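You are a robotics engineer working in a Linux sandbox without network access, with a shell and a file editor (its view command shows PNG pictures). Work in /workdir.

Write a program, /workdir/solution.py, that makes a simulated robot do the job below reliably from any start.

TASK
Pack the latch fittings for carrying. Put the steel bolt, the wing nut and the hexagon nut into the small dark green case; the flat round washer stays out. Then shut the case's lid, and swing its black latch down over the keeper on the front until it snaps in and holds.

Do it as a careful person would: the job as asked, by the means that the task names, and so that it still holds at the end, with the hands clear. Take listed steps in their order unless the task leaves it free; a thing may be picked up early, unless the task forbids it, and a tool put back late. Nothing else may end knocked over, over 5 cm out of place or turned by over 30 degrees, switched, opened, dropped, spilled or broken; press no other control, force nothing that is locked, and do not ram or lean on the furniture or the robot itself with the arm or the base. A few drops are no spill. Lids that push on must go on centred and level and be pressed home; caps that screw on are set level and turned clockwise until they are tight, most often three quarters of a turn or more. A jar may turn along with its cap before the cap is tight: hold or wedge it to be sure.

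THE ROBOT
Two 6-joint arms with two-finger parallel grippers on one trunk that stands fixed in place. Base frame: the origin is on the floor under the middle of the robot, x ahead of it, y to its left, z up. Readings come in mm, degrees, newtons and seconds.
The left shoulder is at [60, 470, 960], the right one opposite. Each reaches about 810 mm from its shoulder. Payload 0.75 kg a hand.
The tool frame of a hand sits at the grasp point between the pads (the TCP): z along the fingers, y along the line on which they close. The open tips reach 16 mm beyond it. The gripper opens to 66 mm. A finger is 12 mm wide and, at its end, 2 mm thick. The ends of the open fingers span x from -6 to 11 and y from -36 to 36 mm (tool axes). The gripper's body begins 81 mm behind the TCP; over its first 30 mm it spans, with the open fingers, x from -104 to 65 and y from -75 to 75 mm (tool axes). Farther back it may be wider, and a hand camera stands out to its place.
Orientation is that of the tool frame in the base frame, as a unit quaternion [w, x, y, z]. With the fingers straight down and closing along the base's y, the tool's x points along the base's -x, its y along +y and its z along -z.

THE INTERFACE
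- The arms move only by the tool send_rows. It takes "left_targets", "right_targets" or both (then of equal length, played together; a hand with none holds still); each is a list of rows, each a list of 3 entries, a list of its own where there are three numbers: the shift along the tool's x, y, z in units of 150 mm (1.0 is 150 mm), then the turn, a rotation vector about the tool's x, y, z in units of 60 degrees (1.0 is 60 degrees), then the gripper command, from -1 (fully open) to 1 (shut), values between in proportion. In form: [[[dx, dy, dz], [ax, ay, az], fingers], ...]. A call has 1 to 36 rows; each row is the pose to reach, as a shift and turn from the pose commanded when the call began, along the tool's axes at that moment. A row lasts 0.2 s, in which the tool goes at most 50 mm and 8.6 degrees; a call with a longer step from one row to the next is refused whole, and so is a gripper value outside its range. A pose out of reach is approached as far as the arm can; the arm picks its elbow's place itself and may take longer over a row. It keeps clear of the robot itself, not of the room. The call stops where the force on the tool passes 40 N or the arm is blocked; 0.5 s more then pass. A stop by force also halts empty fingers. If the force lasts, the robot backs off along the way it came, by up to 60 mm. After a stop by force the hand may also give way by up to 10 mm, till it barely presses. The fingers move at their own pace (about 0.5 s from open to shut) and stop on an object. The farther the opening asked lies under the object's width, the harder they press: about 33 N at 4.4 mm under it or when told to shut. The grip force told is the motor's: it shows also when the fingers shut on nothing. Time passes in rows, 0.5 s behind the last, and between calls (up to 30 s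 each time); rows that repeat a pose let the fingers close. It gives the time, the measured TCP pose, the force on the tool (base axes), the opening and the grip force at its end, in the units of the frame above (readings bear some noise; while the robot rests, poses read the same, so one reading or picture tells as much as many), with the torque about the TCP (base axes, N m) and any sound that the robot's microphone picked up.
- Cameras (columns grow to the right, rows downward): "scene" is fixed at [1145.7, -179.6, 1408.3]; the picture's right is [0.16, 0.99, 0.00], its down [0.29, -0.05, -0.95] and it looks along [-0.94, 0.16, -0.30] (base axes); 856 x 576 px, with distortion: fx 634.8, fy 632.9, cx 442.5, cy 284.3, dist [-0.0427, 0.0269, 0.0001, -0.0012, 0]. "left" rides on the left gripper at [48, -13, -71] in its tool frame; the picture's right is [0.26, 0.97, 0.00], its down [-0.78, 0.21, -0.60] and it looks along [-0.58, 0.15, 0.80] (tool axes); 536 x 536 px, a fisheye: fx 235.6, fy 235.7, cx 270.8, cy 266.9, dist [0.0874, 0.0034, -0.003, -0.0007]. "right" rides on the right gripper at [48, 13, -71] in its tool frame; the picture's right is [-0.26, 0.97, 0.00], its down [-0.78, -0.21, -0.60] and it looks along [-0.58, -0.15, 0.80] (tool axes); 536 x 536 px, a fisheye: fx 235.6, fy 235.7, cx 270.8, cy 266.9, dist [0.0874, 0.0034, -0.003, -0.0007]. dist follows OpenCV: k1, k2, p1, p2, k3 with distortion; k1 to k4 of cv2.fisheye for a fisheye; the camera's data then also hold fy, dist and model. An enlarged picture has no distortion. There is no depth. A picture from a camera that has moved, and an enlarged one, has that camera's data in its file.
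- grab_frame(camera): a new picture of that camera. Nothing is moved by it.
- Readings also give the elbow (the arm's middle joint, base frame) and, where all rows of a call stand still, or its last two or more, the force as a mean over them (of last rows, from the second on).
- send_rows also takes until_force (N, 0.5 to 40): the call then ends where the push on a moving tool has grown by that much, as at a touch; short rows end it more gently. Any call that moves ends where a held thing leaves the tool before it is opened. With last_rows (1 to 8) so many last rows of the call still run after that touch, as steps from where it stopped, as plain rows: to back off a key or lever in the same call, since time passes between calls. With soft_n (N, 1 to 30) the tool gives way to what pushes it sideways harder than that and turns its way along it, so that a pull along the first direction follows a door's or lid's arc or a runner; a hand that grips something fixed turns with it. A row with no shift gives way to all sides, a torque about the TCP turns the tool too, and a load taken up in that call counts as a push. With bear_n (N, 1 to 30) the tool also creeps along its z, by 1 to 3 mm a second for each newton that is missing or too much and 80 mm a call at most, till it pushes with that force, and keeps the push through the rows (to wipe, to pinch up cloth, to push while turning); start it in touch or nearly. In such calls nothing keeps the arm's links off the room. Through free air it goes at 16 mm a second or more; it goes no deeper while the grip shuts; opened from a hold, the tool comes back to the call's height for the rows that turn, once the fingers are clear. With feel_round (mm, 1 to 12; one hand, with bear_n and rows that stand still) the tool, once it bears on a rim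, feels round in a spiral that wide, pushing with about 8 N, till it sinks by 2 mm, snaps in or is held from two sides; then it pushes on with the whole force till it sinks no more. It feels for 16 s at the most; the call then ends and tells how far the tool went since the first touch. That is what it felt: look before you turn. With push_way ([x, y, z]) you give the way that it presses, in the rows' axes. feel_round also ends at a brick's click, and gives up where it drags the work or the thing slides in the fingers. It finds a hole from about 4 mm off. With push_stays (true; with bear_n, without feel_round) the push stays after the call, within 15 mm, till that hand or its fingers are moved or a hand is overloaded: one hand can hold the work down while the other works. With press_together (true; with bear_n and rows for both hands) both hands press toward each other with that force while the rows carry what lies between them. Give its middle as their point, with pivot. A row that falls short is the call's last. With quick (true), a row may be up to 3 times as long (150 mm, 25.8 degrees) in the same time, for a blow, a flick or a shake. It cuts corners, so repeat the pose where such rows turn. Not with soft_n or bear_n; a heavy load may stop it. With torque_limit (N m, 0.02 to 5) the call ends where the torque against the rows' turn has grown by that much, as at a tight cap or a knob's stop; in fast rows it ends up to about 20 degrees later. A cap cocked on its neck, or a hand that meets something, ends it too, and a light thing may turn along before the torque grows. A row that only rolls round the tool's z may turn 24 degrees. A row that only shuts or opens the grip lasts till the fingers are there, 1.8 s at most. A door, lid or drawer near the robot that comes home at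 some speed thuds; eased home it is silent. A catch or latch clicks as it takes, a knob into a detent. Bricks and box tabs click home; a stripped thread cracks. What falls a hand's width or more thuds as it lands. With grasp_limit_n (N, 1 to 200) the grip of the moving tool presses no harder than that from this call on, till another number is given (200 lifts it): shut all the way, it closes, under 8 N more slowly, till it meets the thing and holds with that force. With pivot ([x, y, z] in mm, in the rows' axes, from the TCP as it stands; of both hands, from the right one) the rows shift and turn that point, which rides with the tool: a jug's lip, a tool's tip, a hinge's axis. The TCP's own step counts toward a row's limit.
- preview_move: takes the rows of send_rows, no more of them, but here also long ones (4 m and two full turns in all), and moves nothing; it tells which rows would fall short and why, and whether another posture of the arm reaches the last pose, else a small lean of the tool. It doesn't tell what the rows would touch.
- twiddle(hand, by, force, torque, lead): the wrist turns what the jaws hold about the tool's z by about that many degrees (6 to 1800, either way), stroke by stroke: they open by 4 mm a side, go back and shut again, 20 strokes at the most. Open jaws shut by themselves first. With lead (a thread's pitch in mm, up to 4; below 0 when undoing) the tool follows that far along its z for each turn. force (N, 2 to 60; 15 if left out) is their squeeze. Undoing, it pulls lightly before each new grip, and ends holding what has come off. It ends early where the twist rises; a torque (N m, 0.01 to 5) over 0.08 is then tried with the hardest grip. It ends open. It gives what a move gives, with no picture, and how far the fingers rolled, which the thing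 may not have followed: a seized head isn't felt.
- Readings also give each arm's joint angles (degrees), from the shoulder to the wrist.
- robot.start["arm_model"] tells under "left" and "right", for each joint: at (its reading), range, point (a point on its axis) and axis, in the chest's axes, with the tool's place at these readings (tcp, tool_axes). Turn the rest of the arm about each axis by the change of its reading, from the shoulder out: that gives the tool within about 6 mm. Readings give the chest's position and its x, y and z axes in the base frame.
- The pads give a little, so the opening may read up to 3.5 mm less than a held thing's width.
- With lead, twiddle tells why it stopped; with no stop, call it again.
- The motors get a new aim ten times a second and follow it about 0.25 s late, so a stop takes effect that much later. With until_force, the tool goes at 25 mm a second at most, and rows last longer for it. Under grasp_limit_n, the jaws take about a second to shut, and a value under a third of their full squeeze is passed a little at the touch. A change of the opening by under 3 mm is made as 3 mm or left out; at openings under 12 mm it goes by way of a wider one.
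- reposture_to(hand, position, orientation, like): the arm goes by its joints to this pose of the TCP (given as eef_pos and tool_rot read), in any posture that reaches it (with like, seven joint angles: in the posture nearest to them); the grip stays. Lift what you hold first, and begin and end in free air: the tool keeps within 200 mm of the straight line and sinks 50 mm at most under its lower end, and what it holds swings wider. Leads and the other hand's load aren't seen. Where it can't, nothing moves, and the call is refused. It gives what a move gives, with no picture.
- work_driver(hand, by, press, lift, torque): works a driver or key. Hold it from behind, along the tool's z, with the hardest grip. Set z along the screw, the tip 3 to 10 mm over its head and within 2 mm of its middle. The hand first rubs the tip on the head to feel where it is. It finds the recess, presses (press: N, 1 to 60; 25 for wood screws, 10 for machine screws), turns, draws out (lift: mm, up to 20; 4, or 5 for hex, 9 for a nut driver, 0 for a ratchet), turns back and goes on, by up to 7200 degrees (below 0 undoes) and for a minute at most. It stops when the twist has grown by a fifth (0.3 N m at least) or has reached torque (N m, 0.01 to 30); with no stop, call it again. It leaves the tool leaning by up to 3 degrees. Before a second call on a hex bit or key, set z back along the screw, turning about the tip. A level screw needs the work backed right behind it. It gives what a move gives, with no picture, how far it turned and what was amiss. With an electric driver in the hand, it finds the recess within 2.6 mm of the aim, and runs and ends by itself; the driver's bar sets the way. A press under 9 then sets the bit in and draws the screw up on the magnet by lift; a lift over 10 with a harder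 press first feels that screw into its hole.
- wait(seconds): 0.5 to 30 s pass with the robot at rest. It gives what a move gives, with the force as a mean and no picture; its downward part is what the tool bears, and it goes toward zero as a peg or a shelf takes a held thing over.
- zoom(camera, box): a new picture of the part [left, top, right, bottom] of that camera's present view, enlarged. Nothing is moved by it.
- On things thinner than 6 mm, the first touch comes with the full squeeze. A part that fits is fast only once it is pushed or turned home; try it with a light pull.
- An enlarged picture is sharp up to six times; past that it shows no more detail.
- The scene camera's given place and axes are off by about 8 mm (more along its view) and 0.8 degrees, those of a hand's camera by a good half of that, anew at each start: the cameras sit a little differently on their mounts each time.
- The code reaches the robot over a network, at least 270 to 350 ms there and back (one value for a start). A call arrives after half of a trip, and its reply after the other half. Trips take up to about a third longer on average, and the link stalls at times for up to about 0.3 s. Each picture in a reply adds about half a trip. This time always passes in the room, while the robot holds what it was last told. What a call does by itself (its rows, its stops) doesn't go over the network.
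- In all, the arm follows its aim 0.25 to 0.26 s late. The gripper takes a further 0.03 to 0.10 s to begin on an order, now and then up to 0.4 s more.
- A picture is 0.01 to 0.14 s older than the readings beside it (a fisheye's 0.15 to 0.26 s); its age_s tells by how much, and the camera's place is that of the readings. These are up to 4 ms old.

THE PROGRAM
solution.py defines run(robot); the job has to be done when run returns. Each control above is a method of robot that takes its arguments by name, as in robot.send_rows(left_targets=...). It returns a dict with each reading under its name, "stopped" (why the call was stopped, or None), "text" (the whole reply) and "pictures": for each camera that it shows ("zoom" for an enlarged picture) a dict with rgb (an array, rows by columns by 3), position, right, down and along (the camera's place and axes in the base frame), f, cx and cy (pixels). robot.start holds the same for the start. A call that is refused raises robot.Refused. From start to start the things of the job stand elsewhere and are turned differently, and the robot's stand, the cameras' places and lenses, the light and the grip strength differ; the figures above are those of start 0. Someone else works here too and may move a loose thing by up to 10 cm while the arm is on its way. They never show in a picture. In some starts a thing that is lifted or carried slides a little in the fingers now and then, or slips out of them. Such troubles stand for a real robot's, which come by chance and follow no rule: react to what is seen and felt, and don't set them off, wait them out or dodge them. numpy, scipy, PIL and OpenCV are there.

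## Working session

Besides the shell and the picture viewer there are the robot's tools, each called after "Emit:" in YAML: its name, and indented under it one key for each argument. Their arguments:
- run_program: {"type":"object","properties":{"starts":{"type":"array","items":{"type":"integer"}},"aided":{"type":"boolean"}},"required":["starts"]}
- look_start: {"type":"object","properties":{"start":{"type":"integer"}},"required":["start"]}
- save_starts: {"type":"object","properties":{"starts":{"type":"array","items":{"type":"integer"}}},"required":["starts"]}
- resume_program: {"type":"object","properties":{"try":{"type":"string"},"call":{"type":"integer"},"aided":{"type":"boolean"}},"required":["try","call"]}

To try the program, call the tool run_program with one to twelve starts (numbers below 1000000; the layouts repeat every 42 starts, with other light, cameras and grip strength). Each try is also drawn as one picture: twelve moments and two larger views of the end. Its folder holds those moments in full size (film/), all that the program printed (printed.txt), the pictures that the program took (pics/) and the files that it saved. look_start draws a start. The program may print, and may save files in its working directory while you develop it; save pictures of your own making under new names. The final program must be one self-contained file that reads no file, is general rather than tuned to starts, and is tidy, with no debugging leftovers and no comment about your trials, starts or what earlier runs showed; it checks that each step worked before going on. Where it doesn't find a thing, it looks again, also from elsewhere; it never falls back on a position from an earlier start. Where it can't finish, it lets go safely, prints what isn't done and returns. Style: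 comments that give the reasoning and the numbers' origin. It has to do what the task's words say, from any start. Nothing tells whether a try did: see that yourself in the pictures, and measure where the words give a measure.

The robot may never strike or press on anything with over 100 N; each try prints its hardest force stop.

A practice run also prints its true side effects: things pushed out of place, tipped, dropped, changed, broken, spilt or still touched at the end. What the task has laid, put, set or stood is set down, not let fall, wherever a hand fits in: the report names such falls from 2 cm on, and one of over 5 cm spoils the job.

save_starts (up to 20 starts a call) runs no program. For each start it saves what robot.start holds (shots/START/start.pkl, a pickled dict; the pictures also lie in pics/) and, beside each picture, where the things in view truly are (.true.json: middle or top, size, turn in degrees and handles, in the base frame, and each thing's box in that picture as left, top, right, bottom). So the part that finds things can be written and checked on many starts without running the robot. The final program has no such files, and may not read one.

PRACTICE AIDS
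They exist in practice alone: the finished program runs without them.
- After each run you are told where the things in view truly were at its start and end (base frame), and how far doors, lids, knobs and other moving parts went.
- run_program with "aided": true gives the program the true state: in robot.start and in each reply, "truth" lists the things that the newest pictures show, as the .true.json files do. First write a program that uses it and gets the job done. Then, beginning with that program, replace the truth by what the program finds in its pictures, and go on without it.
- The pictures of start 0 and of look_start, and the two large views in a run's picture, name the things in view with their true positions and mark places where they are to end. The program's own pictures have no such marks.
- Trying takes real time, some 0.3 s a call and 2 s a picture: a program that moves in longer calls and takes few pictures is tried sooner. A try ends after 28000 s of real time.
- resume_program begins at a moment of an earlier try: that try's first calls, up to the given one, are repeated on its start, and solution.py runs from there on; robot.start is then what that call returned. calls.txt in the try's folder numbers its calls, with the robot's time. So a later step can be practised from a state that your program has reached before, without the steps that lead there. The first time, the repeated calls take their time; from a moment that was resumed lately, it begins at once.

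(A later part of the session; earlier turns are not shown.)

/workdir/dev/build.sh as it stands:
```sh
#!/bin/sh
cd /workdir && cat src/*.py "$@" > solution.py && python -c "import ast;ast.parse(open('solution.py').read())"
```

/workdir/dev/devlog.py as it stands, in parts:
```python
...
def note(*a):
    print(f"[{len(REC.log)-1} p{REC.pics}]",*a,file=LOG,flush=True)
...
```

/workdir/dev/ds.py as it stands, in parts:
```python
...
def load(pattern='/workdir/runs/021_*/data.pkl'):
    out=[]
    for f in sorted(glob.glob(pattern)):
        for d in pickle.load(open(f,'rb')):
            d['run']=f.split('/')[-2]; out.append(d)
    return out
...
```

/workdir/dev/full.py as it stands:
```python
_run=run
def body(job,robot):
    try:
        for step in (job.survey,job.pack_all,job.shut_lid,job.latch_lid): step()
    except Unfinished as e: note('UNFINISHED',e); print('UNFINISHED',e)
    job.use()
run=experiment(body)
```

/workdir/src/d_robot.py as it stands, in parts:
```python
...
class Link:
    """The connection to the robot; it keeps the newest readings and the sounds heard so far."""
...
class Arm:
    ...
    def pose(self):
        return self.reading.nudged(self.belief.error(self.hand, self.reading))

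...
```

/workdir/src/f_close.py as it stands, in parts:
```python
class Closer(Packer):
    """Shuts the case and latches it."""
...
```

```bash
cd /workdir && cat src/b_vision.py src/b_x_parts.py
```

```text
# ---------------------------------------------------------------------------
# Pictures, and fitting a model's edges to them
# ---------------------------------------------------------------------------

class Picture:
    """A hand camera's picture (fisheye, or an enlarged part without distortion), in the camera's frame."""

    def __init__(self, data):
        self.rgb = np.asarray(data["rgb"], np.float32)
        self.focal = np.array([data["f"], data.get("fy", data["f"])], float)
        self.centre = np.array([data["cx"], data["cy"]], float)
        self.bend = np.array(data["dist"], float) if data.get("model") == "fisheye" else None
        axes = np.array([data["right"], data["down"], data["along"]], float).T
        self.told = Pose(data["position"], Rotation.from_matrix(axes).as_matrix())
        self.size = np.array(self.rgb.shape[1::-1])

    def _stretch(self, angle):
        return 1 + sum(k * angle ** (2 * i + 2) for i, k in enumerate(self.bend))

    def pixels(self, points):
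        if self.bend is None:
            return self.centre + self.focal * points[..., :2] / np.maximum(points[..., 2:], 1e-3)
        side = np.maximum(np.linalg.norm(points[..., :2], axis=-1, keepdims=True), 1e-9)
        angle = np.minimum(np.arctan2(side, points[..., 2:]), 1.6)
        return self.centre + self.focal * points[..., :2] / side * angle * self._stretch(angle)

    def rays(self, pixels):
        xy = (np.asarray(pixels, float) - self.centre) / self.focal
        if self.bend is None:
            return unit(np.concatenate([xy, np.ones_like(xy[..., :1])], -1))
        angle = radius = np.maximum(np.linalg.norm(xy, axis=-1, keepdims=True), 1e-9)
        for _ in range(8):
            angle = radius / self._stretch(angle)
        return np.concatenate([xy / radius * np.sin(angle), np.cos(angle)], -1)

    def shows(self, pixels, border=4):
        inside = np.all((pixels > border) & (pixels < self.size - 1 - border), axis=-1)
        if self.bend is not None:       # the fisheye's round image ends 1.21 focal lengths from its middle
            inside &= np.linalg.norm(pixels - self.centre, axis=-1) < 1.21 * self.focal[0] - border
        return inside


def sample(image, pixels):
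    pixels = np.asarray(pixels, np.float32)
    if pixels.size == 0:
        return np.zeros(pixels.shape[:-1] + image.shape[2:], image.dtype)
    rows = pixels.reshape(-1, pixels.shape[-2], 2)
    values = cv2.remap(image, rows, None, cv2.INTER_LINEAR, borderMode=cv2.BORDER_REPLICATE)
    return values.reshape(pixels.shape[:-1] + image.shape[2:])


def blurred(image, sigma):
    return cv2.GaussianBlur(image, (0, 0), sigma)


def drawn(picture, view, edges):
    """Pixels of edge points and their outward directions; `view` takes the model into the camera's frame."""
    at = picture.pixels(view.out(edges[:, 0]))
    along = unit(picture.pixels(view.out(edges[:, 0] + 0.1 * edges[:, 1])) - at)
    normal = along[:, ::-1] * [1, -1]
    outward = picture.pixels(view.out(edges[:, 0] + 0.1 * edges[:, 2])) - at
    return at, normal * np.sign(np.sum(normal * outward, 1))[:, None]


class Fit:
    """Fits parameters so that a model's edges lie on a picture's edges, within a Gaussian prior.

    view_of(params) is the model's frame as the camera sees it, edges_of(params) gives its visible
    edges, and strength(pixels, normals) tells how much a place looks like such an edge (over 1: it
    does). The search across each edge narrows through `reaches` (pixels). Neighbouring edge points
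    err together, so all of them count as no more than `worth` measurements.
    """

    def __init__(self, picture, view_of, edges_of, strength, prior, covariance, start, reaches, worth=40):
        self.params = np.array(start, float)
        self.covariance, self.found, self.seen = covariance, 0, 0
        weight = np.linalg.inv(covariance)
        for reach in reaches:
            edges = edges_of(self.params)
            if len(edges) < 10:
                self.found = 0
                return
            at, normal = drawn(picture, view_of(self.params), edges)
            steps = np.linspace(-reach, reach, 8 * int(np.ceil(min(reach, 6))) + 1)
            score = strength(at[:, None] + steps[:, None] * normal[:, None], normal[:, None])
            best = (score * (1 - 0.4 * (steps / reach) ** 2)).argmax(1)
            miss = steps[best]
            visible = picture.shows(at)
            usable = visible & (score.max(1) > 1) & (np.abs(miss) < reach)
            slope = np.stack([np.sum((picture.pixels(view_of(self.params + d).out(edges[:, 0])) - at) * normal, 1)
                              for d in 0.01 * np.eye(len(prior))], 1) / 0.01
            trust = min(1.0, worth / max(usable.sum(), 1)) / (0.25 * reach) ** 2
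            change = np.zeros(len(prior))
            for _ in range(4):
                w = trust * usable / (1 + ((miss - slope @ change) / (0.4 * reach)) ** 2) ** 2
                self.covariance = np.linalg.inv(weight + slope.T @ (slope * w[:, None]))
                change = self.covariance @ (slope.T @ (w * miss) + weight @ (prior - self.params))
            self.params += change
            self.pixels = at
            self.on_edge = usable & (np.abs(miss - slope @ change) < 0.5 * reach)
            self.found, self.seen = int(self.on_edge.sum()), int(visible.sum())
        self.surprise = float((self.params - prior) @ weight @ (self.params - prior))

    @property
    def share(self):
        return self.found / max(self.seen, 1)


def grid(*axes):
    return np.stack(np.meshgrid(*axes, indexing="ij"), -1).reshape(-1, len(axes))


def fit_mount(picture, mount, gap):
    """The camera's true seat on the hand, from the outline of the dark fingertips before something pale."""
    gray = blurred(picture.rgb.mean(2), 0.7)
    tips = finger_solids(gap, FINGER[:2])

    def edges_of(params):
        edges = outline(tips, mount.p + params[:3], 1.0)
        return edges[edges[:, 0, 2] > -20]      # not the cut end of the model

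    def strength(at, normal):
        return (sample(gray, at + normal) - sample(gray, at - normal)) / 15

    shifts = grid(*[np.arange(-14, 14.1, step) for step in (1, 1, 2)])
    edges = edges_of(np.zeros(6))[::3]
    inside, outside = (sample(np.log(gray + 15), picture.pixels(mount.into(edges[:, 0] + d * edges[:, 2] - shifts[:, None])))
                       for d in (-1.2, 1.2))
    start = np.r_[shifts[np.clip(outside - inside, -0.5, 0.5).sum(1).argmax()], 0, 0, 0]
    spread = np.array([4, 4, 4, 0.3, 0.3, 0.3])     # the mounting tolerance that the robot's data sheet gives
    return Fit(picture, lambda params: mount.nudged(params).inverse(), edges_of, strength,
               np.zeros(6), np.diag(spread ** 2), start, (6, 4, 3, 2, 2))


class Sight:
    """A picture with the hand's reading and what is believed about that reading's error."""

    def __init__(self, picture, reading, mount, gap, error, covariance):
        self.picture, self.reading, self.mount, self.gap = picture, reading, mount, gap
        self.error, self.covariance = error, covariance
        self.fingers = finger_solids(gap, FINGER + [0, -1.5, 1.5, -1.5, 1.5]) + [Solid(box(-30, 30, -80, 80, -110, -64))]

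    def camera(self, error=None):
        return self.reading.nudged(self.error if error is None else error) @ self.mount

    def view(self, params):
        """params: the reading's error (6), then a thing's place on the board (3)."""
        return self.camera(params[:6]).inverse() @ Pose.on_board(params[6:9])

    def past_fingers(self, points):
        """Which points (camera frame) the hand itself doesn't hide."""
        return first_entry(self.fingers, self.mount.p, self.mount.out(points)) > 1

    def board_points(self, pixels, height=0.0):
        camera = self.camera()
        rays = self.picture.rays(pixels) @ camera.R.T
        return camera.p + rays * (camera.p[2] - BOARD_Z - height) / np.maximum(-rays[..., 2:], 0.02)

    def pixels(self, points):
        return self.picture.pixels(self.camera().into(points))

    def per_mm(self, point):
        """Pixels to a millimetre at a point of an enlarged picture, which is stretched off the camera's axis."""
        seen = self.camera().into(point)
        return self.picture.focal[0] * np.linalg.norm(seen) ** 0.5 / max(seen[2], 0.3 * np.linalg.norm(seen)) ** 1.5

    def board_colour(self):
        """The colour that the white board has in this picture; where it is hidden, that of the pale room."""
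        at = self.pixels(grid(np.arange(280, 660, 12), np.arange(-330, 330, 12), [BOARD_Z]))
        colours, everywhere = sample(self.picture.rgb, at[self.picture.shows(at)]), self.picture.rgb[::8, ::8].reshape(-1, 3)
        colours = colours[colours.sum(1) > 0.55 * np.percentile(everywhere.sum(1), 95)]
        colours = colours if len(colours) > 20 else everywhere
        level = colours.sum(1)
        return np.median(colours[level >= np.percentile(level, 60)], 0)

    def greenness(self, least=1.17):
        """1 on the case's blue-green, 0 on greys and wood, whatever the camera's colour cast. Green is to
        red as 1.4 to 1 on the case, but as little as 1.1 where it is seen aslant and mirrors the room."""
        white = self.board_colour()
        r, g, b = np.moveaxis(blurred(self.picture.rgb, 0.9) * white.mean() / white + 4, 2, 0)
        return np.clip((np.minimum(g, 1.15 * b) / r - least) / 0.2, 0, 1).astype(np.float32)


def case_starts(sight, green, solids, around, yaws, reach):
    """The likeliest places of the case near a guess: green inside its outline and none outside."""
    soft = blurred(green, 2.5)
    shifts = grid(*[np.arange(-reach, reach + 1, 6)] * 2, [0])
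    found = []
    for yaw in yaws:
        frame = Pose.on_board([*around, yaw])
        edges = outline(solids, frame.into(sight.camera().p), 10)
        inside, outside = (sight.pixels(frame.out(edges[:, 0] + d * edges[:, 2]) + shifts[:, None]) for d in (-7, 7))
        score = ((sample(soft, inside) - sample(soft, outside)) * sight.picture.shows(inside)).sum(1)
        found.append((score.max(), [*(around + shifts[score.argmax(), :2]), yaw]))
    return [place for _, place in sorted(found, reverse=True)[:2]]


def fit_case(sight, lid, prior, covariance, search):
    """The best fit of the case's outline, near the prior or (with search) at any green patch."""
    picture, solids = sight.picture, case_solids(lid)
    green, faint, tone = sight.greenness(), sight.greenness(1.07), np.sqrt(blurred(picture.rgb, 0.6))

    def edges_of(params):
        view = sight.view(params)
        edges = outline(solids, view.inverse().p, 3.0)
        return edges[sight.past_fingers(view.out(edges[:, 0]))]

    def strength(at, normal):
        ends_here = np.clip(sample(faint, at - 3 * normal) - sample(faint, at + 2.5 * normal), 0, 0.6)
        return 5 * ends_here * np.linalg.norm(sample(tone, at + 0.75 * normal) - sample(tone, at - 0.75 * normal), axis=-1)

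    if search:
        joined = cv2.morphologyEx((green > 0.6).astype(np.uint8), cv2.MORPH_OPEN, np.ones((5, 5)))
        count, _, stats, middles = cv2.connectedComponentsWithStats(cv2.dilate(joined, np.ones((9, 9))))
        patches = [i for i in 1 + np.argsort(-stats[1:, cv2.CC_STAT_AREA])[:3] if stats[i, cv2.CC_STAT_AREA] > 800]
        starts = [place for i in patches for place in case_starts(
            sight, green, solids, sight.board_points(middles[i], RIM_Z)[:2] - [30, 0], np.arange(-40, 41, 8), 130)]
    else:
        starts = [prior[6:]] + case_starts(sight, green, solids, prior[6:8], [prior[8]], 24)
    fits = [Fit(picture, sight.view, edges_of, strength, prior, covariance, np.r_[prior[:6], start],
                (14, 10, 8, 6, 4, 3, 2, 2)) for start in starts]
    return max(fits, key=lambda fit: fit.found, default=None)


# ---------------------------------------------------------------------------
# The fittings: their shapes, and finding them in pictures
# ---------------------------------------------------------------------------

def circle(radius, z, count=24):
    a = np.linspace(0, 2 * np.pi, count, endpoint=False)
    return np.c_[radius * np.cos(a), radius * np.sin(a), np.full(count, z)]


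def hexagon(across_flats, z):
    return circle(across_flats / np.sqrt(3), z, 6)


class Shape:
    """A fitting in one of the ways it can rest.

    It is built round the z axis from convex pieces and a bore (radius, length), then turned by `lean`
    and set on z = 0, with the point `grip_at` up its axis over the origin. There it is gripped along
    y, where it is `width` wide. It looks the same every `period` degrees of yaw.
    """

    def __init__(self, name, pieces, bore, lean, grip_at, width, period, toppled=False):
        R = Rotation.from_euler("xyz", lean, degrees=True).as_matrix()
        drop = min((piece @ R.T)[:, 2].min() for piece in pieces)
        self.name, self.bore, self.width, self.period, self.toppled = name, bore, width, period, toppled
        self.frame = Pose(-np.r_[grip_at * R[:2, 2], drop], R)
        self.solids = [Solid(self.frame.out(piece)) for piece in pieces]
        self.points = np.concatenate([np.r_[solid.points, solid.rim(1000 * UP, 6)[0]] for solid in self.solids])
        self.middle = self.frame.out(grip_at * UP)
        self.sides = tuple(np.c_[self.points.min(0), self.points.max(0)].ravel())

    def edges(self, eye, step):
        """The edges that show from this viewpoint, as an array of (point, along, outward)."""
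        found = [np.stack(solid.rim(eye, step, creases=True), 1) for solid in self.solids]
        if self.bore:
            radius, length = self.bore
            outward = circle(1, 0, int(2 * np.pi * radius / step))
            mouth = length * (self.frame.into(eye)[2] > length / 2)
            found.append(np.stack([self.frame.out(radius * outward + mouth * UP),
                                   np.cross(UP, outward) @ self.frame.R.T, outward @ self.frame.R.T], 1))
        found = np.concatenate(found)
        return found[first_entry(self.solids, eye, found[:, 0] + 0.3 * unit(eye - found[:, 0])) > 1]


# Sizes from enlarged pictures: an M10 bolt and nut, a wing nut 38 mm across and a washer 24 mm across.
BOLT = [np.r_[hexagon(17, 0), hexagon(17, 6.4)], np.r_[circle(4.7, 6.4), circle(4.7, 57.3)]]
NUT = [np.r_[hexagon(17, 0.4), hexagon(17, 7.7)]]
WING = np.r_[[(5.4, 9.1), (7.2, 1.5)], circle(3.7, 0, 16)[:, :2] + 15.3]
WING_NUT = [np.r_[circle(8, 0), circle(6, 8.5)]] + [
    np.array([(side * x, y, z) for x, z in WING for y in (-1.1, 1.1)]) for side in (1, -1)]
WASHER = [np.r_[circle(12.1, 0), circle(12.1, 2.5)]]
SHAPES = [Shape("bolt", BOLT, None, [94.5, 0, 90], 22, 10, 360),       # gripped at its centre of gravity
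          Shape("wing nut", WING_NUT, (3.85, 8.5), [0, 0, 0], 5, 14, 180),
          Shape("wing nut", WING_NUT, (3.85, 8.5), [105, 0, 0], 5, 11, 360, toppled=True),
          Shape("nut", NUT, (4.35, 8.1), [0, 0, 0], 4, 17, 60),
          Shape("nut", NUT, (4.35, 8.1), [90, 0, 0], 4, 8, 180, toppled=True),
          Shape("washer", WASHER, (6.4, 2.5), [0, 0, 0], 1, 24, 1)]


class Relief:
    """How much each spot of an enlarged picture looks like an edge of a given direction, from 0 to 1."""

    def __init__(self, picture, per_mm, blur):
        tone = blurred(np.log(picture.rgb.mean(2) + 10), blur * per_mm)
        # In units of the slope that a step of 10 % in brightness has after this blur.
        self.slope = np.dstack(np.gradient(tone)[::-1]) * (2.5 * blur * per_mm / 0.1)

    @staticmethod
    def rate(slope, normal):
        across = np.abs(np.sum(slope * normal, -1))
        along = np.abs(slope[..., 0] * normal[..., 1] - slope[..., 1] * normal[..., 0])
        return np.clip((across - 1.5 * along) / (0.5 + across), 0, 1)


class Part:
    """A fitting that rests at a place (x, y, yaw) on the board."""

    def __init__(self, shape, place):
        self.shape, self.name, self.place = shape, shape.name, np.array(place, float)
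        self.frame = Pose.on_board(place)
        self.block = (self.frame, shape.sides + np.tile([4, -4], 3))      # as an obstacle; a brush does it no harm

    def distance(self, points):
        """How far points lie beside the part's rectangle, seen from above."""
        return block_distance((points[..., :2] - self.place[:2]) @ self.frame.R[:2, :2], self.shape.sides[:4])


class Match(Part):
    """A shape fitted to an enlarged picture. Its score grows with the share of its edges that the
    picture bears out and with their length: the right shape gets 3.5 to 7, wrong ones under 3."""
    SURE = 3.2

    def __init__(self, sight, relief, per_mm, shape, start):
        def edges_of(params):
            view = sight.view(params)
            edges = shape.edges(view.inverse().p, 1.0)
            return edges[sight.past_fingers(view.out(edges[:, 0]))]

        def strength(at, normal):
            return np.sqrt(4 * np.abs(np.sum(sample(relief.slope, at) * normal, -1)))

        prior, covariance = np.r_[sight.error, start], np.diag(np.r_[np.zeros(6), 50, 50, 30] ** 2.0)
        covariance[:6, :6] = sight.covariance
        self.fit = Fit(sight.picture, sight.view, edges_of, strength, prior, covariance, prior,
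                       per_mm * np.array([1.2, 0.9, 0.7, 0.6]), worth=8)
        super().__init__(shape, self.fit.params[6:])
        self.doubt = np.sqrt(np.trace(self.fit.covariance[6:8, 6:8]))      # of its place, in mm
        self.score, edges, view = 0.0, edges_of(self.fit.params), sight.view(self.fit.params)
        if self.fit.found and len(edges):
            at, normal = drawn(sight.picture, view, edges)
            rates = relief.rate(sample(relief.slope, at), normal) * sight.picture.shows(at)
            # Chance alone gives a rate of 0.1. The plain outlines of toppled parts match by chance more often.
            self.score = float((rates.mean() - 0.1) * np.sqrt(len(rates))) - 0.8 * shape.toppled
            if shape.name == "bolt":        # any rod has two straight edges; the thread tells the bolt
                self.score += 1 if self.ripple(sight.picture, view) > 2.5 else -3
            else:                           # a straight edge, such as the board's, bears out one direction only
                crosswise = np.abs(normal @ np.linalg.eigh((normal * rates[:, None]).T @ normal)[1][:, 1]) < 0.8
                self.score -= 12 * max(0.0, 0.22 - rates[crosswise].sum() / max(crosswise.sum(), 1))

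    def ripple(self, picture, view):
        """How far the thread's pitch of 1.5 mm stands out in the spectrum of the brightness along the
        shank: fourfold or more on the bolt, hardly at all on plain or speckled things."""
        eye, ring = self.shape.frame.into(view.inverse().p), circle(4.7, 0, 16)
        facing = ring[np.argsort(-ring[:, :2] @ eye[:2])[:5]]
        lines = facing[:, None] + np.arange(12, 51, 0.25)[:, None] * UP
        tone = sample(np.log(picture.rgb.mean(2) + 10), picture.pixels(view.out(self.shape.frame.out(lines))))
        tone = (tone - tone.mean(1, keepdims=True)) * np.hanning(tone.shape[1])
        power, off = (np.abs(np.fft.rfft(tone, 512)) ** 2).mean(0), np.abs(np.fft.rfftfreq(512, 0.25) - 1 / 1.5)
        return np.sqrt(power[off < 0.1].max() / (power[(off > 0.15) & (off < 0.37)].mean() + 1e-9))


def oddness(sight, match):
    """How unlike bare steel on the plain board a match looks, in points of its score. Beside the board
    lie tools whose edges fit by chance, and the case's corners can look like a nut."""
    picture, view, per_mm = sight.picture, sight.view(match.fit.params), sight.per_mm(match.frame.p)
    outside = np.ones(picture.rgb.shape[:2], np.uint8)
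    for solid in match.shape.solids:
        cv2.fillConvexPoly(outside, cv2.convexHull(picture.pixels(view.out(solid.points)).astype(np.int32)), 0)
    away, green = cv2.distanceTransform(outside, cv2.DIST_L2, 5) / per_mm, sight.greenness()
    own, round_it = away == 0, (away > 2.5) & (away < 16) & (cv2.dilate(green, np.ones((int(3 * per_mm) + 1,) * 2)) < 0.3)
    if own.sum() < 10 or round_it.sum() < 10 or green[own].mean() > 0.25:
        return np.inf
    colour = np.log(blurred(picture.rgb, 0.5 * per_mm) + 10)
    tone = colour.mean(2)
    tint = colour - tone[..., None]
    tint -= np.median(tint[round_it], 0)
    busy = np.linalg.norm(Relief(picture, per_mm, 0.4).slope[round_it], axis=1) > 0.6
    # Real fittings stay within these bounds: the share of other colours and of edges round them, and
    # how much more coloured and darker than the board they are.
    measures = [(np.abs(tint[round_it]).max(1) > 0.05).mean(), busy.mean(),
                np.abs(np.median(tint[own], 0)).max(), np.median(tone[round_it]) - np.median(tone[own])]
    return float(np.maximum(measures - np.array([0.01, 0.12, 0.04, 0.5]), 0) @ [5, 8, 20, 5])


def likely_places(sight, shape, slope, scale, around, reach):
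    """The places within `reach` mm of a spot where a shape's edges lie best on the slopes, which are
    those of the picture shrunk by `scale` to 2 pixels a millimetre."""
    span, margin = int(2 * reach), int(2 * reach) + 150
    maps = [np.pad(cv2.dilate(Relief.rate(slope, normal).astype(np.float32), np.ones((2, 2))), margin)
            for normal in circle(1, 0, 24)[:12, :2]]        # one map for each of 12 edge directions
    yaws, scores = np.arange(0, shape.period, 4 if shape.name == "bolt" else 7.5), []
    for yaw in yaws:
        view = sight.camera().inverse() @ Pose.on_board([*around, yaw])
        at, normal = drawn(sight.picture, view, shape.edges(view.inverse().p, 1.5))
        corners = np.round((at + 0.5) * scale).astype(int) + margin - span
        corners = np.clip(corners, 0, np.array(maps[0].shape[::-1]) - 2 * span - 1)
        kinds = np.round(np.degrees(np.arctan2(normal[:, 1], normal[:, 0])) / 15).astype(int) % 12
        scores.append(sum(maps[k][y:y + 2 * span + 1, x:x + 2 * span + 1] for (x, y), k in zip(corners, kinds)) / len(at))
    scores, middle = np.array(scores), sight.pixels([*around, BOARD_Z + shape.middle[2]])
    peaks = np.argwhere(scores == maximum_filter(scores, 3, mode="wrap"))
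    return [[*sight.board_points(middle + (np.array([x, y]) - span) / scale, shape.middle[2])[:2], yaws[i]]
            for i, y, x in peaks[np.argsort(-scores[tuple(peaks.T)])[:5]]]


def match_shapes(sight, shapes, around, reach):
    """Each shape at its best place within `reach` mm of a spot on the board."""
    per_mm = sight.per_mm([*around, BOARD_Z])
    coarse, fine = (Relief(sight.picture, per_mm, blur) for blur in (0.55, 0.3))       # coarse smooths a thread away
    slope = cv2.resize(coarse.slope, None, fx=2 / per_mm, fy=2 / per_mm, interpolation=cv2.INTER_AREA)
    matches = []
    for shape in shapes:
        relief, farther = (coarse, 18) if shape.name == "bolt" else (fine, 0)       # a bolt may be noticed by its tip
        matches.append(max((Match(sight, relief, per_mm, shape, start)
                            for start in likely_places(sight, shape, slope, 2 / per_mm, around, reach + farther)),
                           key=lambda match: match.score))
    return matches


def recognise(sight, around, reach, expected=None, on_board=True):
    """The fittings that an enlarged picture surely shows near a spot. A shape that is expected there
    needs less proof."""
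    matches, found = match_shapes(sight, SHAPES, around, reach), []
    for match in matches:
        match.score += 0.8 * (match.shape is expected)
        match.score -= oddness(sight, match) if on_board and match.score > Match.SURE else 0
    for match in sorted(matches, key=lambda match: -match.score):
        if match.score > Match.SURE and not any(other.name == match.name or other.distance(match.place) < 4 for other in found):
            found.append(match)
    return found


class BoardMap:
    """A wide picture redrawn as a map of the board's plane, with what is white board and what is hidden."""
    CELL, CORNER, SIZE = 1.5, np.array([150.0, -500.0]), (450, 610)     # covers all that the arms can reach

    def __init__(self, sight, case, lid):
        points = np.c_[self.CORNER + self.CELL * grid(*map(np.arange, self.SIZE)), np.full(np.prod(self.SIZE), BOARD_Z)]
        points = points.reshape(*self.SIZE, 3)
        pixels = sight.pixels(points)
        colour = sample(sight.picture.rgb, pixels) / sight.board_colour()
        self.tone = np.log(colour.mean(2) + 0.05)

        few, eye = points[1::3, 1::3], sight.camera()
        clear = first_entry(case_solids(lid) + latch_solids(lid, LATCH_OPEN), case.into(eye.p), case.into(few.reshape(-1, 3))) > 1
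        clear &= sight.past_fingers(eye.into(few.reshape(-1, 3)))
        clear = cv2.resize(clear.reshape(few.shape[:2]).astype(np.uint8), self.SIZE[::-1], interpolation=cv2.INTER_NEAREST)
        self.clear = (cv2.erode(clear, np.ones((7, 7))) > 0) & sight.picture.shows(pixels)
        self.clear &= blurred(cv2.dilate(sample(sight.greenness(), pixels), np.ones((7, 7))), 1.0) < 0.3
        # Shadows darken the board to about half and leave it grey; the bench round it is wood.
        tint = blurred(np.log(colour + 0.05) - self.tone[..., None], 1.0)
        self.white = self.clear & (np.abs(tint).max(2) < 0.07) & (self.tone > np.log(0.4))

    def cells(self, points):
        return ((np.asarray(points)[..., :2] - self.CORNER) / self.CELL)[..., ::-1]

    def marks(self):
        """Places where something small lies on plain white board, the clearest first. A small thing
        has slopes of brightness in every direction; the edge of a shadow or of the board has one."""
        dx, dy = (slope * self.clear for slope in np.gradient(blurred(self.tone, 0.7)))
        xx, yy, xy = (blurred(product, 4.0) for product in (dx * dx, dy * dy, dx * dy))
        weakest = np.sqrt(np.maximum((xx + yy) / 2 - np.hypot((xx - yy) / 2, xy), 0))
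        busy, found = np.hypot(dx, dy), []
        for peak in np.argwhere((weakest == cv2.dilate(weakest, np.ones((21, 21)))) & (weakest > 0.012)):
            spot = self.CORNER + self.CELL * peak
            rings = spot + np.concatenate([circle(radius, 0, 60)[:, :2] for radius in (24, 32, 40, 48)])
            clear, white, around = (sample(layer.astype(np.float32), self.cells(rings))
                                    for layer in (self.clear, self.white, busy))
            if clear.mean() > 0.3 and white.sum() > 0.6 * clear.sum():
                clearness = weakest[tuple(peak)] / (0.005 + np.percentile(around[clear > 0.5], 85))
                found.append((clearness * white.sum() / clear.sum(), spot))
        return [spot for clearness, spot in sorted(found, key=lambda entry: -entry[0]) if clearness > 0.45]
```

```bash
cd /workdir && cat src/c_x_plan.py src/c_y_close.py
```

```text
# ---------------------------------------------------------------------------
# Choosing poses. The arms work near their full stretch, so each pose is a compromise between
# reach, room and what suits the step. A cost under 1 is comfortable.
# ---------------------------------------------------------------------------

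def cheapest(cost, ranges, guesses=(), tries=250):
    """The values within the ranges at which the cost is least: scattered tries, then downhill from the best."""
    low, high = np.array(ranges, float).T
    random = np.random.default_rng(0)
    tried = [(cost(values), values) for values in [*guesses, *random.uniform(low, high, (tries, len(low)))]]
    # Each round keeps the better half and scatters round each of them less widely.
    for kept, spread in ((8, 0.1), (4, 0.06), (2, 0.03), (1, 0.015)):
        tried = sorted(tried, key=lambda entry: entry[0])[:kept]
        for i in list(range(kept)) * (56 * len(low) // kept):
            step = random.normal(0, spread, len(low)) * (random.random(len(low)) < 0.6) * (high - low)
            values = np.clip(tried[i][1] + step, low, high)
            if (price := cost(values)) < tried[i][0]:
                tried[i] = (price, values)
    return tried[0][1]


def strain(margin, wanted):
    """0 where a margin is as wide as wanted, 1 where nothing is left of it."""
    return max(0.0, 1 - margin / wanted) ** 2


def burden(free, slack, room_wanted=12):
    """The cost of working with so much freedom and slack. Under 40 of freedom the joints' friction
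    reads as a large force, and what is believed about places may be some 6 mm off."""
    return 4 * strain(free, 40) + 6 * strain(slack, room_wanted)


FINGERTIP = box(*FINGER[0, 1:3], -FINGER[0, 4], FINGER[0, 4], TIP[2], TIP[2])


def fingertips(gap):
    return FINGERTIP + np.sign(FINGERTIP) * [0, gap / 2, 0]


class Grasp:
    """How a hand takes a part from the board: `pose` has the shut fingertips on the board, `before`
    is 55 mm back along the fingers, and `held` is the part's frame in the tool's once it is gripped."""
    RANGES = [(-190, 190), (-50, 50), (-22, 22)]

    def __init__(self, hand, part, room):
        self.hand, self.part, self.room = hand, part, room
        self.opening = part.shape.width + 20
        self.points = hand_points(self.opening)

    def choose(self, earlier=None):
        """With an earlier grasp, the hand keeps its orientation unless another is clearly better."""
        def cost(values):
            price = self.arrange(values)
            return price + np.linalg.norm(turn_between(earlier.pose.R, self.pose.R)) / 30 if earlier else price

        self.values = cheapest(cost, self.RANGES, [earlier.values] if earlier else [])
        self.cost = self.arrange(self.values)
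        self.possible = self.free > 8 and self.slack > 2
        return self

    def arrange(self, values):
        yaw, pitch, slope = values      # of the fingers' plane, about the closing line, and of that line
        shape, (x, y, lying) = self.part.shape, self.part.place
        R = turn([0, 0, yaw]) @ turn([slope, 0, 0]) @ turn([0, pitch, 0]) @ DOWN
        pad = R @ (TIP - [0, 0, shape.middle[2]])
        lowest = (fingertips(shape.width) @ R.T)[:, 2].min()
        self.pose = Pose([x - pad[0], y - pad[1], BOARD_Z - lowest], R)
        self.before = self.pose.shifted(-55 * R[:, 2])
        skew = wrap(yaw - lying, min(shape.period, 180))        # the pads turn the part square to them
        self.held = self.pose.inverse() @ Pose.on_board([x, y, lying + skew])
        self.free = min(freedom(self.hand, self.pose), freedom(self.hand, self.before) + 10)
        self.slack = min(self.room.slack(pose, self.points) for pose in (self.pose, self.before))
        # On a slope the upper pad must still meet the part's side.
        rise = shape.width * np.sin(np.radians(abs(slope))) / shape.middle[2]
        return burden(self.free, self.slack) + 0.6 * (pitch / 45) ** 2 + 2 * rise ** 2 + (skew / 25) ** 2


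def stretch_cost(hand, case):
    """About what Placing costs a hand, which depends on little but the case's distance from its shoulder."""
    return (max(0.0, np.linalg.norm((case.p - SHOULDER[hand])[:2]) - 545) / 38) ** 2


class Placing:
    """How a held part is set down in the case: `pose` and `entry`, over the rim, are in the case's
    frame, and so are the parts in `packed`. With `more_to_come` it leaves the middle free."""

    def __init__(self, grasp, room, packed, more_to_come):
        self.hand, self.room, self.grasp, self.packed, self.more_to_come = grasp.hand, room, grasp, packed, more_to_come
        self.load = grasp.held.out(grasp.part.shape.points)
        self.opening = grasp.part.shape.width + 9
        self.points = np.concatenate([hand_points(self.opening), self.load])
        self.low_points = np.r_[self.load, fingertips(self.opening)]
        ranges = [(-25, 30), (-40, 40), (-30, 30), (-30, 30), (-190, 190), (3, 35)]
        upright = [np.array([4.0, 0, 0, 0, yaw, 8]) for yaw in (0, 90, -90, 180)]
        self.cost = self.arrange(cheapest(self.arrange, ranges, upright, tries=400))
        self.possible = self.free > 8 and self.slack > 1 and self.fall < 38

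    def arrange(self, values):
        x, y, lean_x, lean_y, yaw, over_floor = values      # x, y: of the fingers' roots, where room is scarcest
        R = turn([lean_x, lean_y, 0]) @ turn([0, 0, yaw]) @ DOWN
        self.pose = Pose([*((x, y) + 50 * R[:2, 2]), FLOOR_Z + over_floor - (self.low_points @ R[2]).min()], R)
        way_out = UP - R[:, 2]      # halfway between straight up and back along the fingers
        self.entry = self.pose.shifted(way_out / way_out[2] * (RIM_Z + 20 - FLOOR_Z - over_floor))
        shape, released = self.grasp.part.shape, self.pose @ self.grasp.held
        middle = released.out(shape.middle)
        self.rest, self.fall = Part(shape, [*middle[:2], yaw_of(released.R)]), middle[2] - shape.middle[2] - FLOOR_Z
        pose, entry = self.room.case @ self.pose, self.room.case @ self.entry
        self.free = min(freedom(self.hand, pose), 2 * freedom(self.hand, entry) + 4)
        self.slack = min(self.room.slack(pose.shifted(share * (entry.p - pose.p)), self.points) for share in (0, 0.7))
        # Brushing what is already packed does no harm, but the part should come to lie beside it.
        self.apart = min((part.distance(self.pose.out(self.low_points)).min() for part in self.packed), default=99)
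        crowding = strain(self.apart + 6, 10) + 0.5 * self.more_to_come * strain(self.rest.distance(np.zeros(2)) + 8, 22)
        return burden(self.free, self.slack, 7) + crowding + 0.8 * (self.fall / 15) ** 3 + self.fall / 60


WALL_OPENING = 32.0


def wall_grip(hand):
    """The pose, in the case's frame, in which a hand pinches the side wall on its own side."""
    return at_tip([-12, 73 * np.sign(SHOULDER[hand][1]), RIM_Z - 14], pointing(0, 28))


class Slide:
    """A place to slide the open case to, so that a hand can both take a part and set it down inside."""

    def __init__(self, grasp, place, parts, least_x):
        self.start, self.parts, self.grasp = place, parts, grasp
        self.others = [part.block for part in parts if part is not grasp.part]
        values = cheapest(self.arrange, [(min(least_x - place[0], 0), 15), (-150, 150), (-18, 18)] + Grasp.RANGES,
                          [np.r_[0, 0, 0, grasp.values]], tries=500)
        self.cost = self.arrange(values)

    def arrange(self, values):
        self.place = self.start + values[:3]
        case = Pose.on_board(self.place)
        grasp = Grasp(self.grasp.hand, self.grasp.part, Room(case, LID_OPEN, LATCH_OPEN, self.others))
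        return (grasp.arrange(values[3:]) + stretch_cost(grasp.hand, case) + slide_cost(self.start, self.place, self.parts)[0]
                + 0.15 * sum(stretch_cost(hand, case) for hand in SHOULDER))


def slide_cost(start, end, parts):
    """What it costs to slide the case between two places past these parts, and the hand that does it."""
    cases = [Pose.on_board(start + share * (end - start)) for share in np.linspace(0, 1, 5)]
    clear = min((block_distance(case.into(part.frame.out(part.shape.points)), (-53, 62, -72, 72, -50, 100), 10).min()
                 for case in cases[1:] for part in parts), default=99)
    free, hand = max((min(freedom(hand, case @ wall_grip(hand)) for case in cases[::4]), hand) for hand in SHOULDER)
    return burden(free, clear, 18) + np.linalg.norm((end - start) * [1, 1, 2]) / 110, hand


def overview(hand, swing=0.0):
    """A pose that shows the hand's half of the board and is too high to meet anything on it."""
    tip = [320, 260 * np.sign(SHOULDER[hand][1]), 1200]
    return at_tip(tip, pointing(bearing(hand, tip) + swing, 24))


class Viewpoint:
    """A pose from which a hand's camera has some points in clear view, just beside its fingers."""

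    def __init__(self, hand, mount, targets, room):
        self.hand, self.mount, self.targets, self.room = hand, mount, np.array(targets, float), room
        self.points = hand_points(FULL_GAP)
        self.cost = self.arrange(cheapest(self.arrange, [(-120, 120), (0, 65), (-90, 90), (170, 420)]))
        self.possible = self.free > 5 and self.slack > 15

    def arrange(self, values):
        swing, tilt, roll, distance = values
        middle = self.targets.mean(0)
        R = pointing(bearing(self.hand, middle) + swing, tilt, roll)
        eye = middle - distance * R[:, 2]
        self.pose = Pose(eye - R @ self.mount.p, R)
        rays = self.targets + np.linspace(0.08, 1, 24)[:, None, None] * (eye - self.targets)
        in_view = np.mean([strain(room, 8) for room in self.room.distance(rays).min(0)])
        self.free, self.slack = freedom(self.hand, self.pose), self.room.slack(self.pose, self.points)
        return burden(self.free + 15, self.slack, 40) + 2 * in_view + (distance / 400) ** 2 + (tilt / 90) ** 2


class LidSweep:
    """How a hand shuts the lid. The open latch stands out from the lid like a handle: the fingers come
    from the side, lie above and under it and ride with it, so that the lid can't fall."""
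    OPENING = 42.0

    def __init__(self, hand, case):
        self.hand, self.side, self.case = hand, np.sign(SHOULDER[hand][1]), case
        self.points = hand_points(self.OPENING)
        self.rooms = {lid: Room(case, lid, None) for lid in (LID_OPEN, 70, 35, -4)}
        square = np.array([20.0, 10, -15, 15])
        self.cost = self.arrange(cheapest(self.arrange, [(10, 70), (0, 35), (-35, 0), (0, 38)], [square], tries=100))
        self.possible = self.free > 5 and self.slack > 3

    def pose(self, lid, back=0.0):
        """The tool's pose in the case's frame at an angle of the lid, `back` mm withdrawn."""
        toward_hinge, toward_top = (np.interp(lid, [0, LID_OPEN], pair) for pair in self.values.reshape(2, 2))
        R = turn([0, 0, self.side * toward_hinge]) @ turn([-self.side * (90 + toward_top), 0, 0]) @ DOWN
        return lid_frame(lid) @ at_tip([-93, 0, 84] + (6 - back) * R[:, 2], R)

    def arrange(self, values):
        self.values = values
        way = [(LID_OPEN, 60), *((lid, 0) for lid in np.linspace(LID_OPEN, -4, 12)), (0, 30), (0, 60)]
        self.free = min(freedom(self.hand, self.case @ self.pose(lid, back)) for lid, back in way)
        self.slack = min(room.slack(self.case @ self.pose(lid), self.points) for lid, room in self.rooms.items())
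        return burden(self.free, self.slack, 14) + 0.5 * np.sum((values / [70, 35, 45, 35]) ** 2)


class LatchPush:
    """How a hand's shut fingertips swing the latch down and press on it from the front."""

    def __init__(self, hand, case):
        self.hand, self.side, self.case, self.room = hand, np.sign(SHOULDER[hand][1]), case, Room(case, 0, None)
        self.points = hand_points(0)
        self.cost = self.arrange(cheapest(self.arrange, [(-60, 60), (45, 75), (-30, 30)], tries=100))
        self.possible = self.free > 5 and self.slack > 0

    def pose(self, latch, off=0.0):
        """The pose in the case's frame, `off` mm before the latch's face. The tips begin well up the
        latch, where they can't miss it, and end near its lower edge, where they have the most leverage.
        They keep 6 mm beyond its middle, since they creep toward their own side while they press."""
        frame = latch_frame(0, latch)
        lead = ((FINGERTIP - TIP) @ self.R.T @ frame.R[:, 0]).max()
        return at_tip(frame.out([-71 - lead - off, -6 * self.side, np.interp(latch, [0, LATCH_OPEN], [48, 57])]), self.R)

    def arrange(self, values):
        azimuth, tilt, roll = values
        self.R = pointing(azimuth, tilt, roll)
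        poses = [self.case @ self.pose(latch, off) for latch, off in ((LATCH_OPEN, 25), (0, 0), (0, -35), (0, 45))]
        self.free = min(freedom(self.hand, pose) for pose in poses)
        self.slack = self.room.slack(poses[1], self.points)
        return burden(self.free, self.slack, 8) + (azimuth / 50) ** 2 + ((tilt - 62) / 25) ** 2 + (roll / 60) ** 2


class Backing:
    """How a hand backs the case, which is too light to stay put while its latch is pressed in. The hand
    comes from the side, wide open for the sake of reach, and lays its farther fingertip behind the back
    wall, under the hinge and in line with the latch."""

    def __init__(self, hand, case):
        self.hand, self.side, self.case, self.room = hand, np.sign(SHOULDER[hand][1]), case, Room(case, 0, 0)
        self.points = hand_points(FULL_GAP)
        self.cost = self.arrange(cheapest(self.arrange, [(-10, 45), (45, 92), (30, 110), (0, 30), (45, 64)], tries=200))
        self.possible = self.free > 5 and self.slack > 2

    def pose(self, off, back=0.0):
        """The pose in the case's frame, `off` mm behind the wall and `back` mm withdrawn."""
        return self.touch.shifted([off, 0, 0] - back * self.touch.R[:, 2] * [0, 1, 1])

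    def arrange(self, values):
        hook, tilt, roll, aside, height = values
        R = pointing(-self.side * (90 + hook), tilt, -self.side * roll)
        finger = np.sign(R[0, 1]) * FULL_GAP / 2
        lead = ((FINGERTIP - TIP) @ R[0]).max()
        self.touch = at_tip([64 + lead, self.side * aside, height] - finger * R[:, 1], R)
        self.free = min(freedom(self.hand, self.case @ self.pose(off, back)) for off, back in ((6, -10), (10, 60)))
        self.slack = self.room.slack(self.case @ self.pose(8), self.points)
        return burden(self.free, self.slack, 7) + (aside / 18) ** 2 + ((height - 52) / 14) ** 2
```

```bash
cd /workdir && grep -l "DROPPED" runs/*/notes.txt; grep -h "REPLY" runs/*/notes.txt | sed 's/^\[[0-9]* p[0-9]*\] *//' | sed 's/row [0-9]*/row N/; s/[0-9]* N /X N /' | cut -c1-140 | sort | uniq -c | sort -rn | head -20; grep -H "gripped\|  down" runs/03[34]_*/notes.txt | awk '{print $1, $3, $NF}' | awk '{ if ($2=="gripped") g=$3; else if ((g-$3)>1.0 || ($3-g)>1.0) print $1,g,$3}'
```

```text
runs/031_start1/notes.txt
runs/032_start35/notes.txt
     44 REPLY None ['heard: click']
     23 REPLY None ['stops so far: 3, the hardest at 40 N']
     18 REPLY None ['stops so far: 2, the hardest at 40 N']
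     14 REPLY None ['heard: thud']
      6 REPLY None ['stops so far: 4, the hardest at 40 N']
      3 REPLY stopped in rowX N (left hand): the force on the tool passed its limit at 40 N (the readings are from after the stop); the commanded po
      2 REPLY stopped in rowX N (right hand): the force on the tool passed its limit at 40 N (the readings are from after the stop); the commanded p
      2 REPLY stopped in rowX N (right hand): the arm was blocked (hand on something outside); the commanded pose is now the measured one ['stops so
      2 REPLY None ['stops so far: 1']
      1 REPLY stopped in rowX N (right hand): the force on the tool passed its limit at 48 N (the readings are from after the stop); the commanded p
      1 REPLY stopped in rowX N (left hand): the held thing left the tool; the commanded pose is now the measured one ['heard: thud']
      1 REPLY stopped in rowX N (left hand): the force on the tool passed its limit at 42 N (the readings are from after the stop); the commanded po
      1 REPLY stopped in rowX N (left hand): the arm was blocked (hand on something outside); the commanded pose is now the measured one ['stops so 
      1 REPLY None ['left hand out of reach, approached as far as the arm can: rowX N (row 2: joint 6 at its end (1 is at the shoulder); short by 4.
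      1 REPLY None ['left hand out of reach, approached as far as the arm can: rowX N (row 10: joint 6 at its end (1 is at the shoulder); short by 5
```

```bash
cd /workdir && for d in runs/03[234]_*; do python - "$d" <<'E'
import sys,pickle,numpy as np
d=sys.argv[1]; L=pickle.load(open(d+'/log.pkl','rb'))
last={}; ev=[]
for i,(n,kw,o) in enumerate(L):
    for t in o.get('truth') or []:
        k=t['name']
        if k in('bolt','nut','wing nut','washer','small case'):
            c=np.array(t['centre'])
            if k in last:
                dd=np.linalg.norm(c-last[k][1])
                hands=min(np.linalg.norm(np.array(o[h+'_eef_pos'])[:2]-c[:2]) for h in('left','right')) if 'left_eef_pos' in o else -1
                if k!='small case' and dd>12 and c[2]<937 and last[k][1][2]<937 and 'small case' in last and np.linalg.norm(c[:2]-last['small case'][1][:2])>85: ev.append((k,last[k][0],i,round(dd)))
                if k=='small case' and dd>20: ev.append((k,last[k][0],i,round(dd)))
            last[k]=(i,c)
print(d[5:],ev)
E
done
```

```text
032_start13 []
032_start19 [('bolt', 56, 57, 111), ('small case', 56, 57, 113), ('bolt', 86, 87, 90), ('small case', 86, 87, 93)]
032_start21 [('bolt', 73, 74, 189), ('small case', 73, 74, 190), ('bolt', 125, 126, 168), ('small case', 125, 126, 170)]
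032_start22 [('small case', 28, 29, 117), ('small case', 56, 57, 47), ('small case', 124, 125, 59)]
032_start26 [('bolt', 46, 47, 129), ('small case', 46, 47, 133), ('bolt', 97, 98, 119), ('small case', 97, 98, 120)]
032_start33 []
032_start34 []
032_start35 [('small case', 41, 42, 76), ('small case', 213, 214, 56)]
032_start38 [('bolt', 72, 73, 94), ('bolt', 109, 110, 162), ('small case', 109, 110, 161), ('bolt', 172, 173, 140), ('small case', 172, 173, 144)]
032_start40 [('small case', 46, 47, 81), ('small case', 120, 121, 64)]
032_start41 []
032_start8 [('bolt', 43, 44, 142), ('small case', 43, 44, 143), ('wing nut', 49, 50, 76), ('bolt', 115, 116, 120), ('small case', 115, 116, 123)]
033_start11 [('bolt', 41, 42, 108), ('small case', 41, 42, 108), ('bolt', 87, 88, 87), ('small case', 87, 88, 89)]
033_start12 []
033_start14 []
033_start15 [('small case', 58, 59, 68), ('small case', 106, 107, 50)]
033_start16 [('bolt', 19, 20, 72)]
033_start18 [('small case', 41, 42, 76), ('small case', 105, 106, 55)]
033_start2 [('small case', 40, 41, 80), ('bolt', 85, 86, 65), ('small case', 85, 86, 64)]
033_start20 [('small case', 27, 28, 86), ('small case', 108, 109, 65)]
033_start24 [('small case', 40, 41, 89), ('bolt', 114, 115, 72), ('small case', 114, 115, 72)]
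033_start5 []
033_start6 []
033_start7 []
034_start27 [('small case', 41, 42, 50), ('nut', 70, 71, 73), ('small case', 124, 125, 32)]
034_start28 [('bolt', 40, 41, 91), ('small case', 40, 41, 88), ('small case', 84, 85, 73)]
034_start29 [('small case', 41, 42, 93), ('bolt', 89, 90, 82), ('small case', 89, 90, 78)]
034_start30 []
034_start31 [('wing nut', 36, 37, 64)]
034_start35 [('small case', 40, 41, 71), ('small case', 96, 97, 54)]
034_start36 [('bolt', 15, 16, 68), ('bolt', 16, 17, 19)]
034_start37 [('bolt', 20, 21, 75), ('small case', 59, 60, 68), ('small case', 106, 107, 47)]
034_start38 [('bolt', 42, 43, 165), ('small case', 42, 43, 165), ('wing nut', 48, 49, 99), ('bolt', 108, 109, 143), ('small case', 108, 109, 143)]
034_start39 [('small case', 56, 57, 82), ('small case', 103, 104, 66)]
034_start40 [('small case', 43, 44, 78), ('wing nut', 48, 49, 81), ('small case', 116, 117, 63)]
034_start51 []
```

```bash
cd /workdir && grep -n -B6 -A22 "DROPPED" runs/031_start1/notes.txt | grep -v "\] case" | cut -c1-200; ls runs/031_start1; tail -5 runs/031_start1/printed.txt
```

```text
69-[86 p32]    REPLY stopped in row 15 (left hand): the held thing left the tool; the commanded pose is now the measured one ['heard: thud']
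70-[87 p33]    TRUE bolt [433.0, 9.0, 934.0] -> [431.0, 13.0, 934.0] -172.0 0
71-[87 p33]    TRUE small case [431.0, -9.0, 958.0] -> [429.0, -5.0, 958.0] -82.0 0
72-[87 p33]    TRUE wing nut [449.0, -19.0, 935.0] -> [447.0, -16.0, 935.0] 10.0 0
73-[87 p33]    TRUE nut [404.0, 23.0, 934.0] -> [453.0, 86.0, 925.0] 162.0 180
75:[88 p33] DROPPED nut [-10.9  15.8  70.9]
77-[95 p36] inside [('bolt', False, 4.8, array([12.9, 15.2])), ('wing nut', False, 4.0, array([ 17.2, -13.8]))]
79-[99 p38] examine left [460.5  77.5] [('nut', False, 4.2, array([454.2,  82.4,  42.6]))]
80-[99 p38] grasp nut left 6.4 [98.1 16.5 -0.1] 40 2
82-[106 p39] wall 3.5 [-45.  -16.5 -18. ] [ 4.3 -1.4 -4.6]
83-[110 p40]    TRUE bolt [431.0, 13.0, 934.0] -> [390.0, -5.0, 934.0] 172.0 0
84-[110 p40]    TRUE small case [429.0, -5.0, 958.0] -> [383.0, -22.0, 958.0] -99.0 0
85-[110 p40]    TRUE wing nut [447.0, -16.0, 935.0] -> [397.0, -37.0, 935.0] -8.0 0
87-[110 p40] slid [-83.8 -86.2   0.3]
88-[110 p40] grasp nut left 1.8 [100.3  17.1   0. ] 38 12
89-[113 p41] examine left [454.2  82.4] [('nut', False, 3.5, array([450.,  77.,  39.]))]
90-[116 p41]   touch 5 [-1.  -0.8 -3.4] 2.9
91-[117 p41] gripped nut 15.0
92-[118 p41] placing 3.0 [27.2  5.9 16.  -7.2] [ 15.7   3.4 115. ]
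93-[122 p42]    TRUE nut [453.0, 86.0, 925.0] -> [395.0, -12.0, 1018.0] -135.0 175
95-[124 p42]   down [-0.   1.5 -2.3] 15.0
96-[125 p42] packed nut
97-[130 p43]    TRUE bolt [390.0, -5.0, 934.0] -> [390.0, 3.0, 934.0] 170.0 0
calls.txt
film
film.png
fits.pkl
log.pkl
matches.pkl
notes.txt
pics
printed.txt
snaps.pkl
solution.py
['nut', 'wing nut', 'bolt'] ['click'] 177 52 816
```

```bash
cd /workdir && cat > dev/inject.py <<'E'

# dev only: rehearses the recovery paths by letting go of each part once on its way, and cutting the first squeeze short
_send=Link.send; HIT=set(); RNG=np.random.default_rng()
def send(self,commands,**o):
    for arm,poses in commands.items():
        key=len(arm.load)
        if key and len(poses)>=12 and key not in HIT and len(HIT)<2:
            HIT.add(key); k=int(len(poses)*RNG.uniform(0.3,1.0))
            _send(self,{arm:poses[:k]+[poses[k-1]]*2})
            arm.opening=30; _send(self,{arm:[arm.command]*3}); arm.opening=0; _send(self,{arm:[arm.command]*4})
            note('INJECT drop',k,len(poses),arm.pose.p)
            arm.command,arm.command_known=arm.reading,False
            return 'the held thing left the tool'
    return _send(self,commands,**o)
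Link.send=send
_squeeze=Closer.squeeze; N=[0]
def squeeze(self,pusher,backer):
    N[0]+=1
    if N[0]==1:
        real=Closer.latched; cnt=[0]
        def fake(s):
            cnt[0]+=1; return cnt[0]>2
        Closer.latched=property(fake); _squeeze(self,pusher,backer); Closer.latched=real; note('INJECT short squeeze')
    else: _squeeze(self,pusher,backer)
Closer.squeeze=squeeze
E
dev/build.sh dev/devlog.py dev/inject.py dev/full.py
```

```text
(no output)
```

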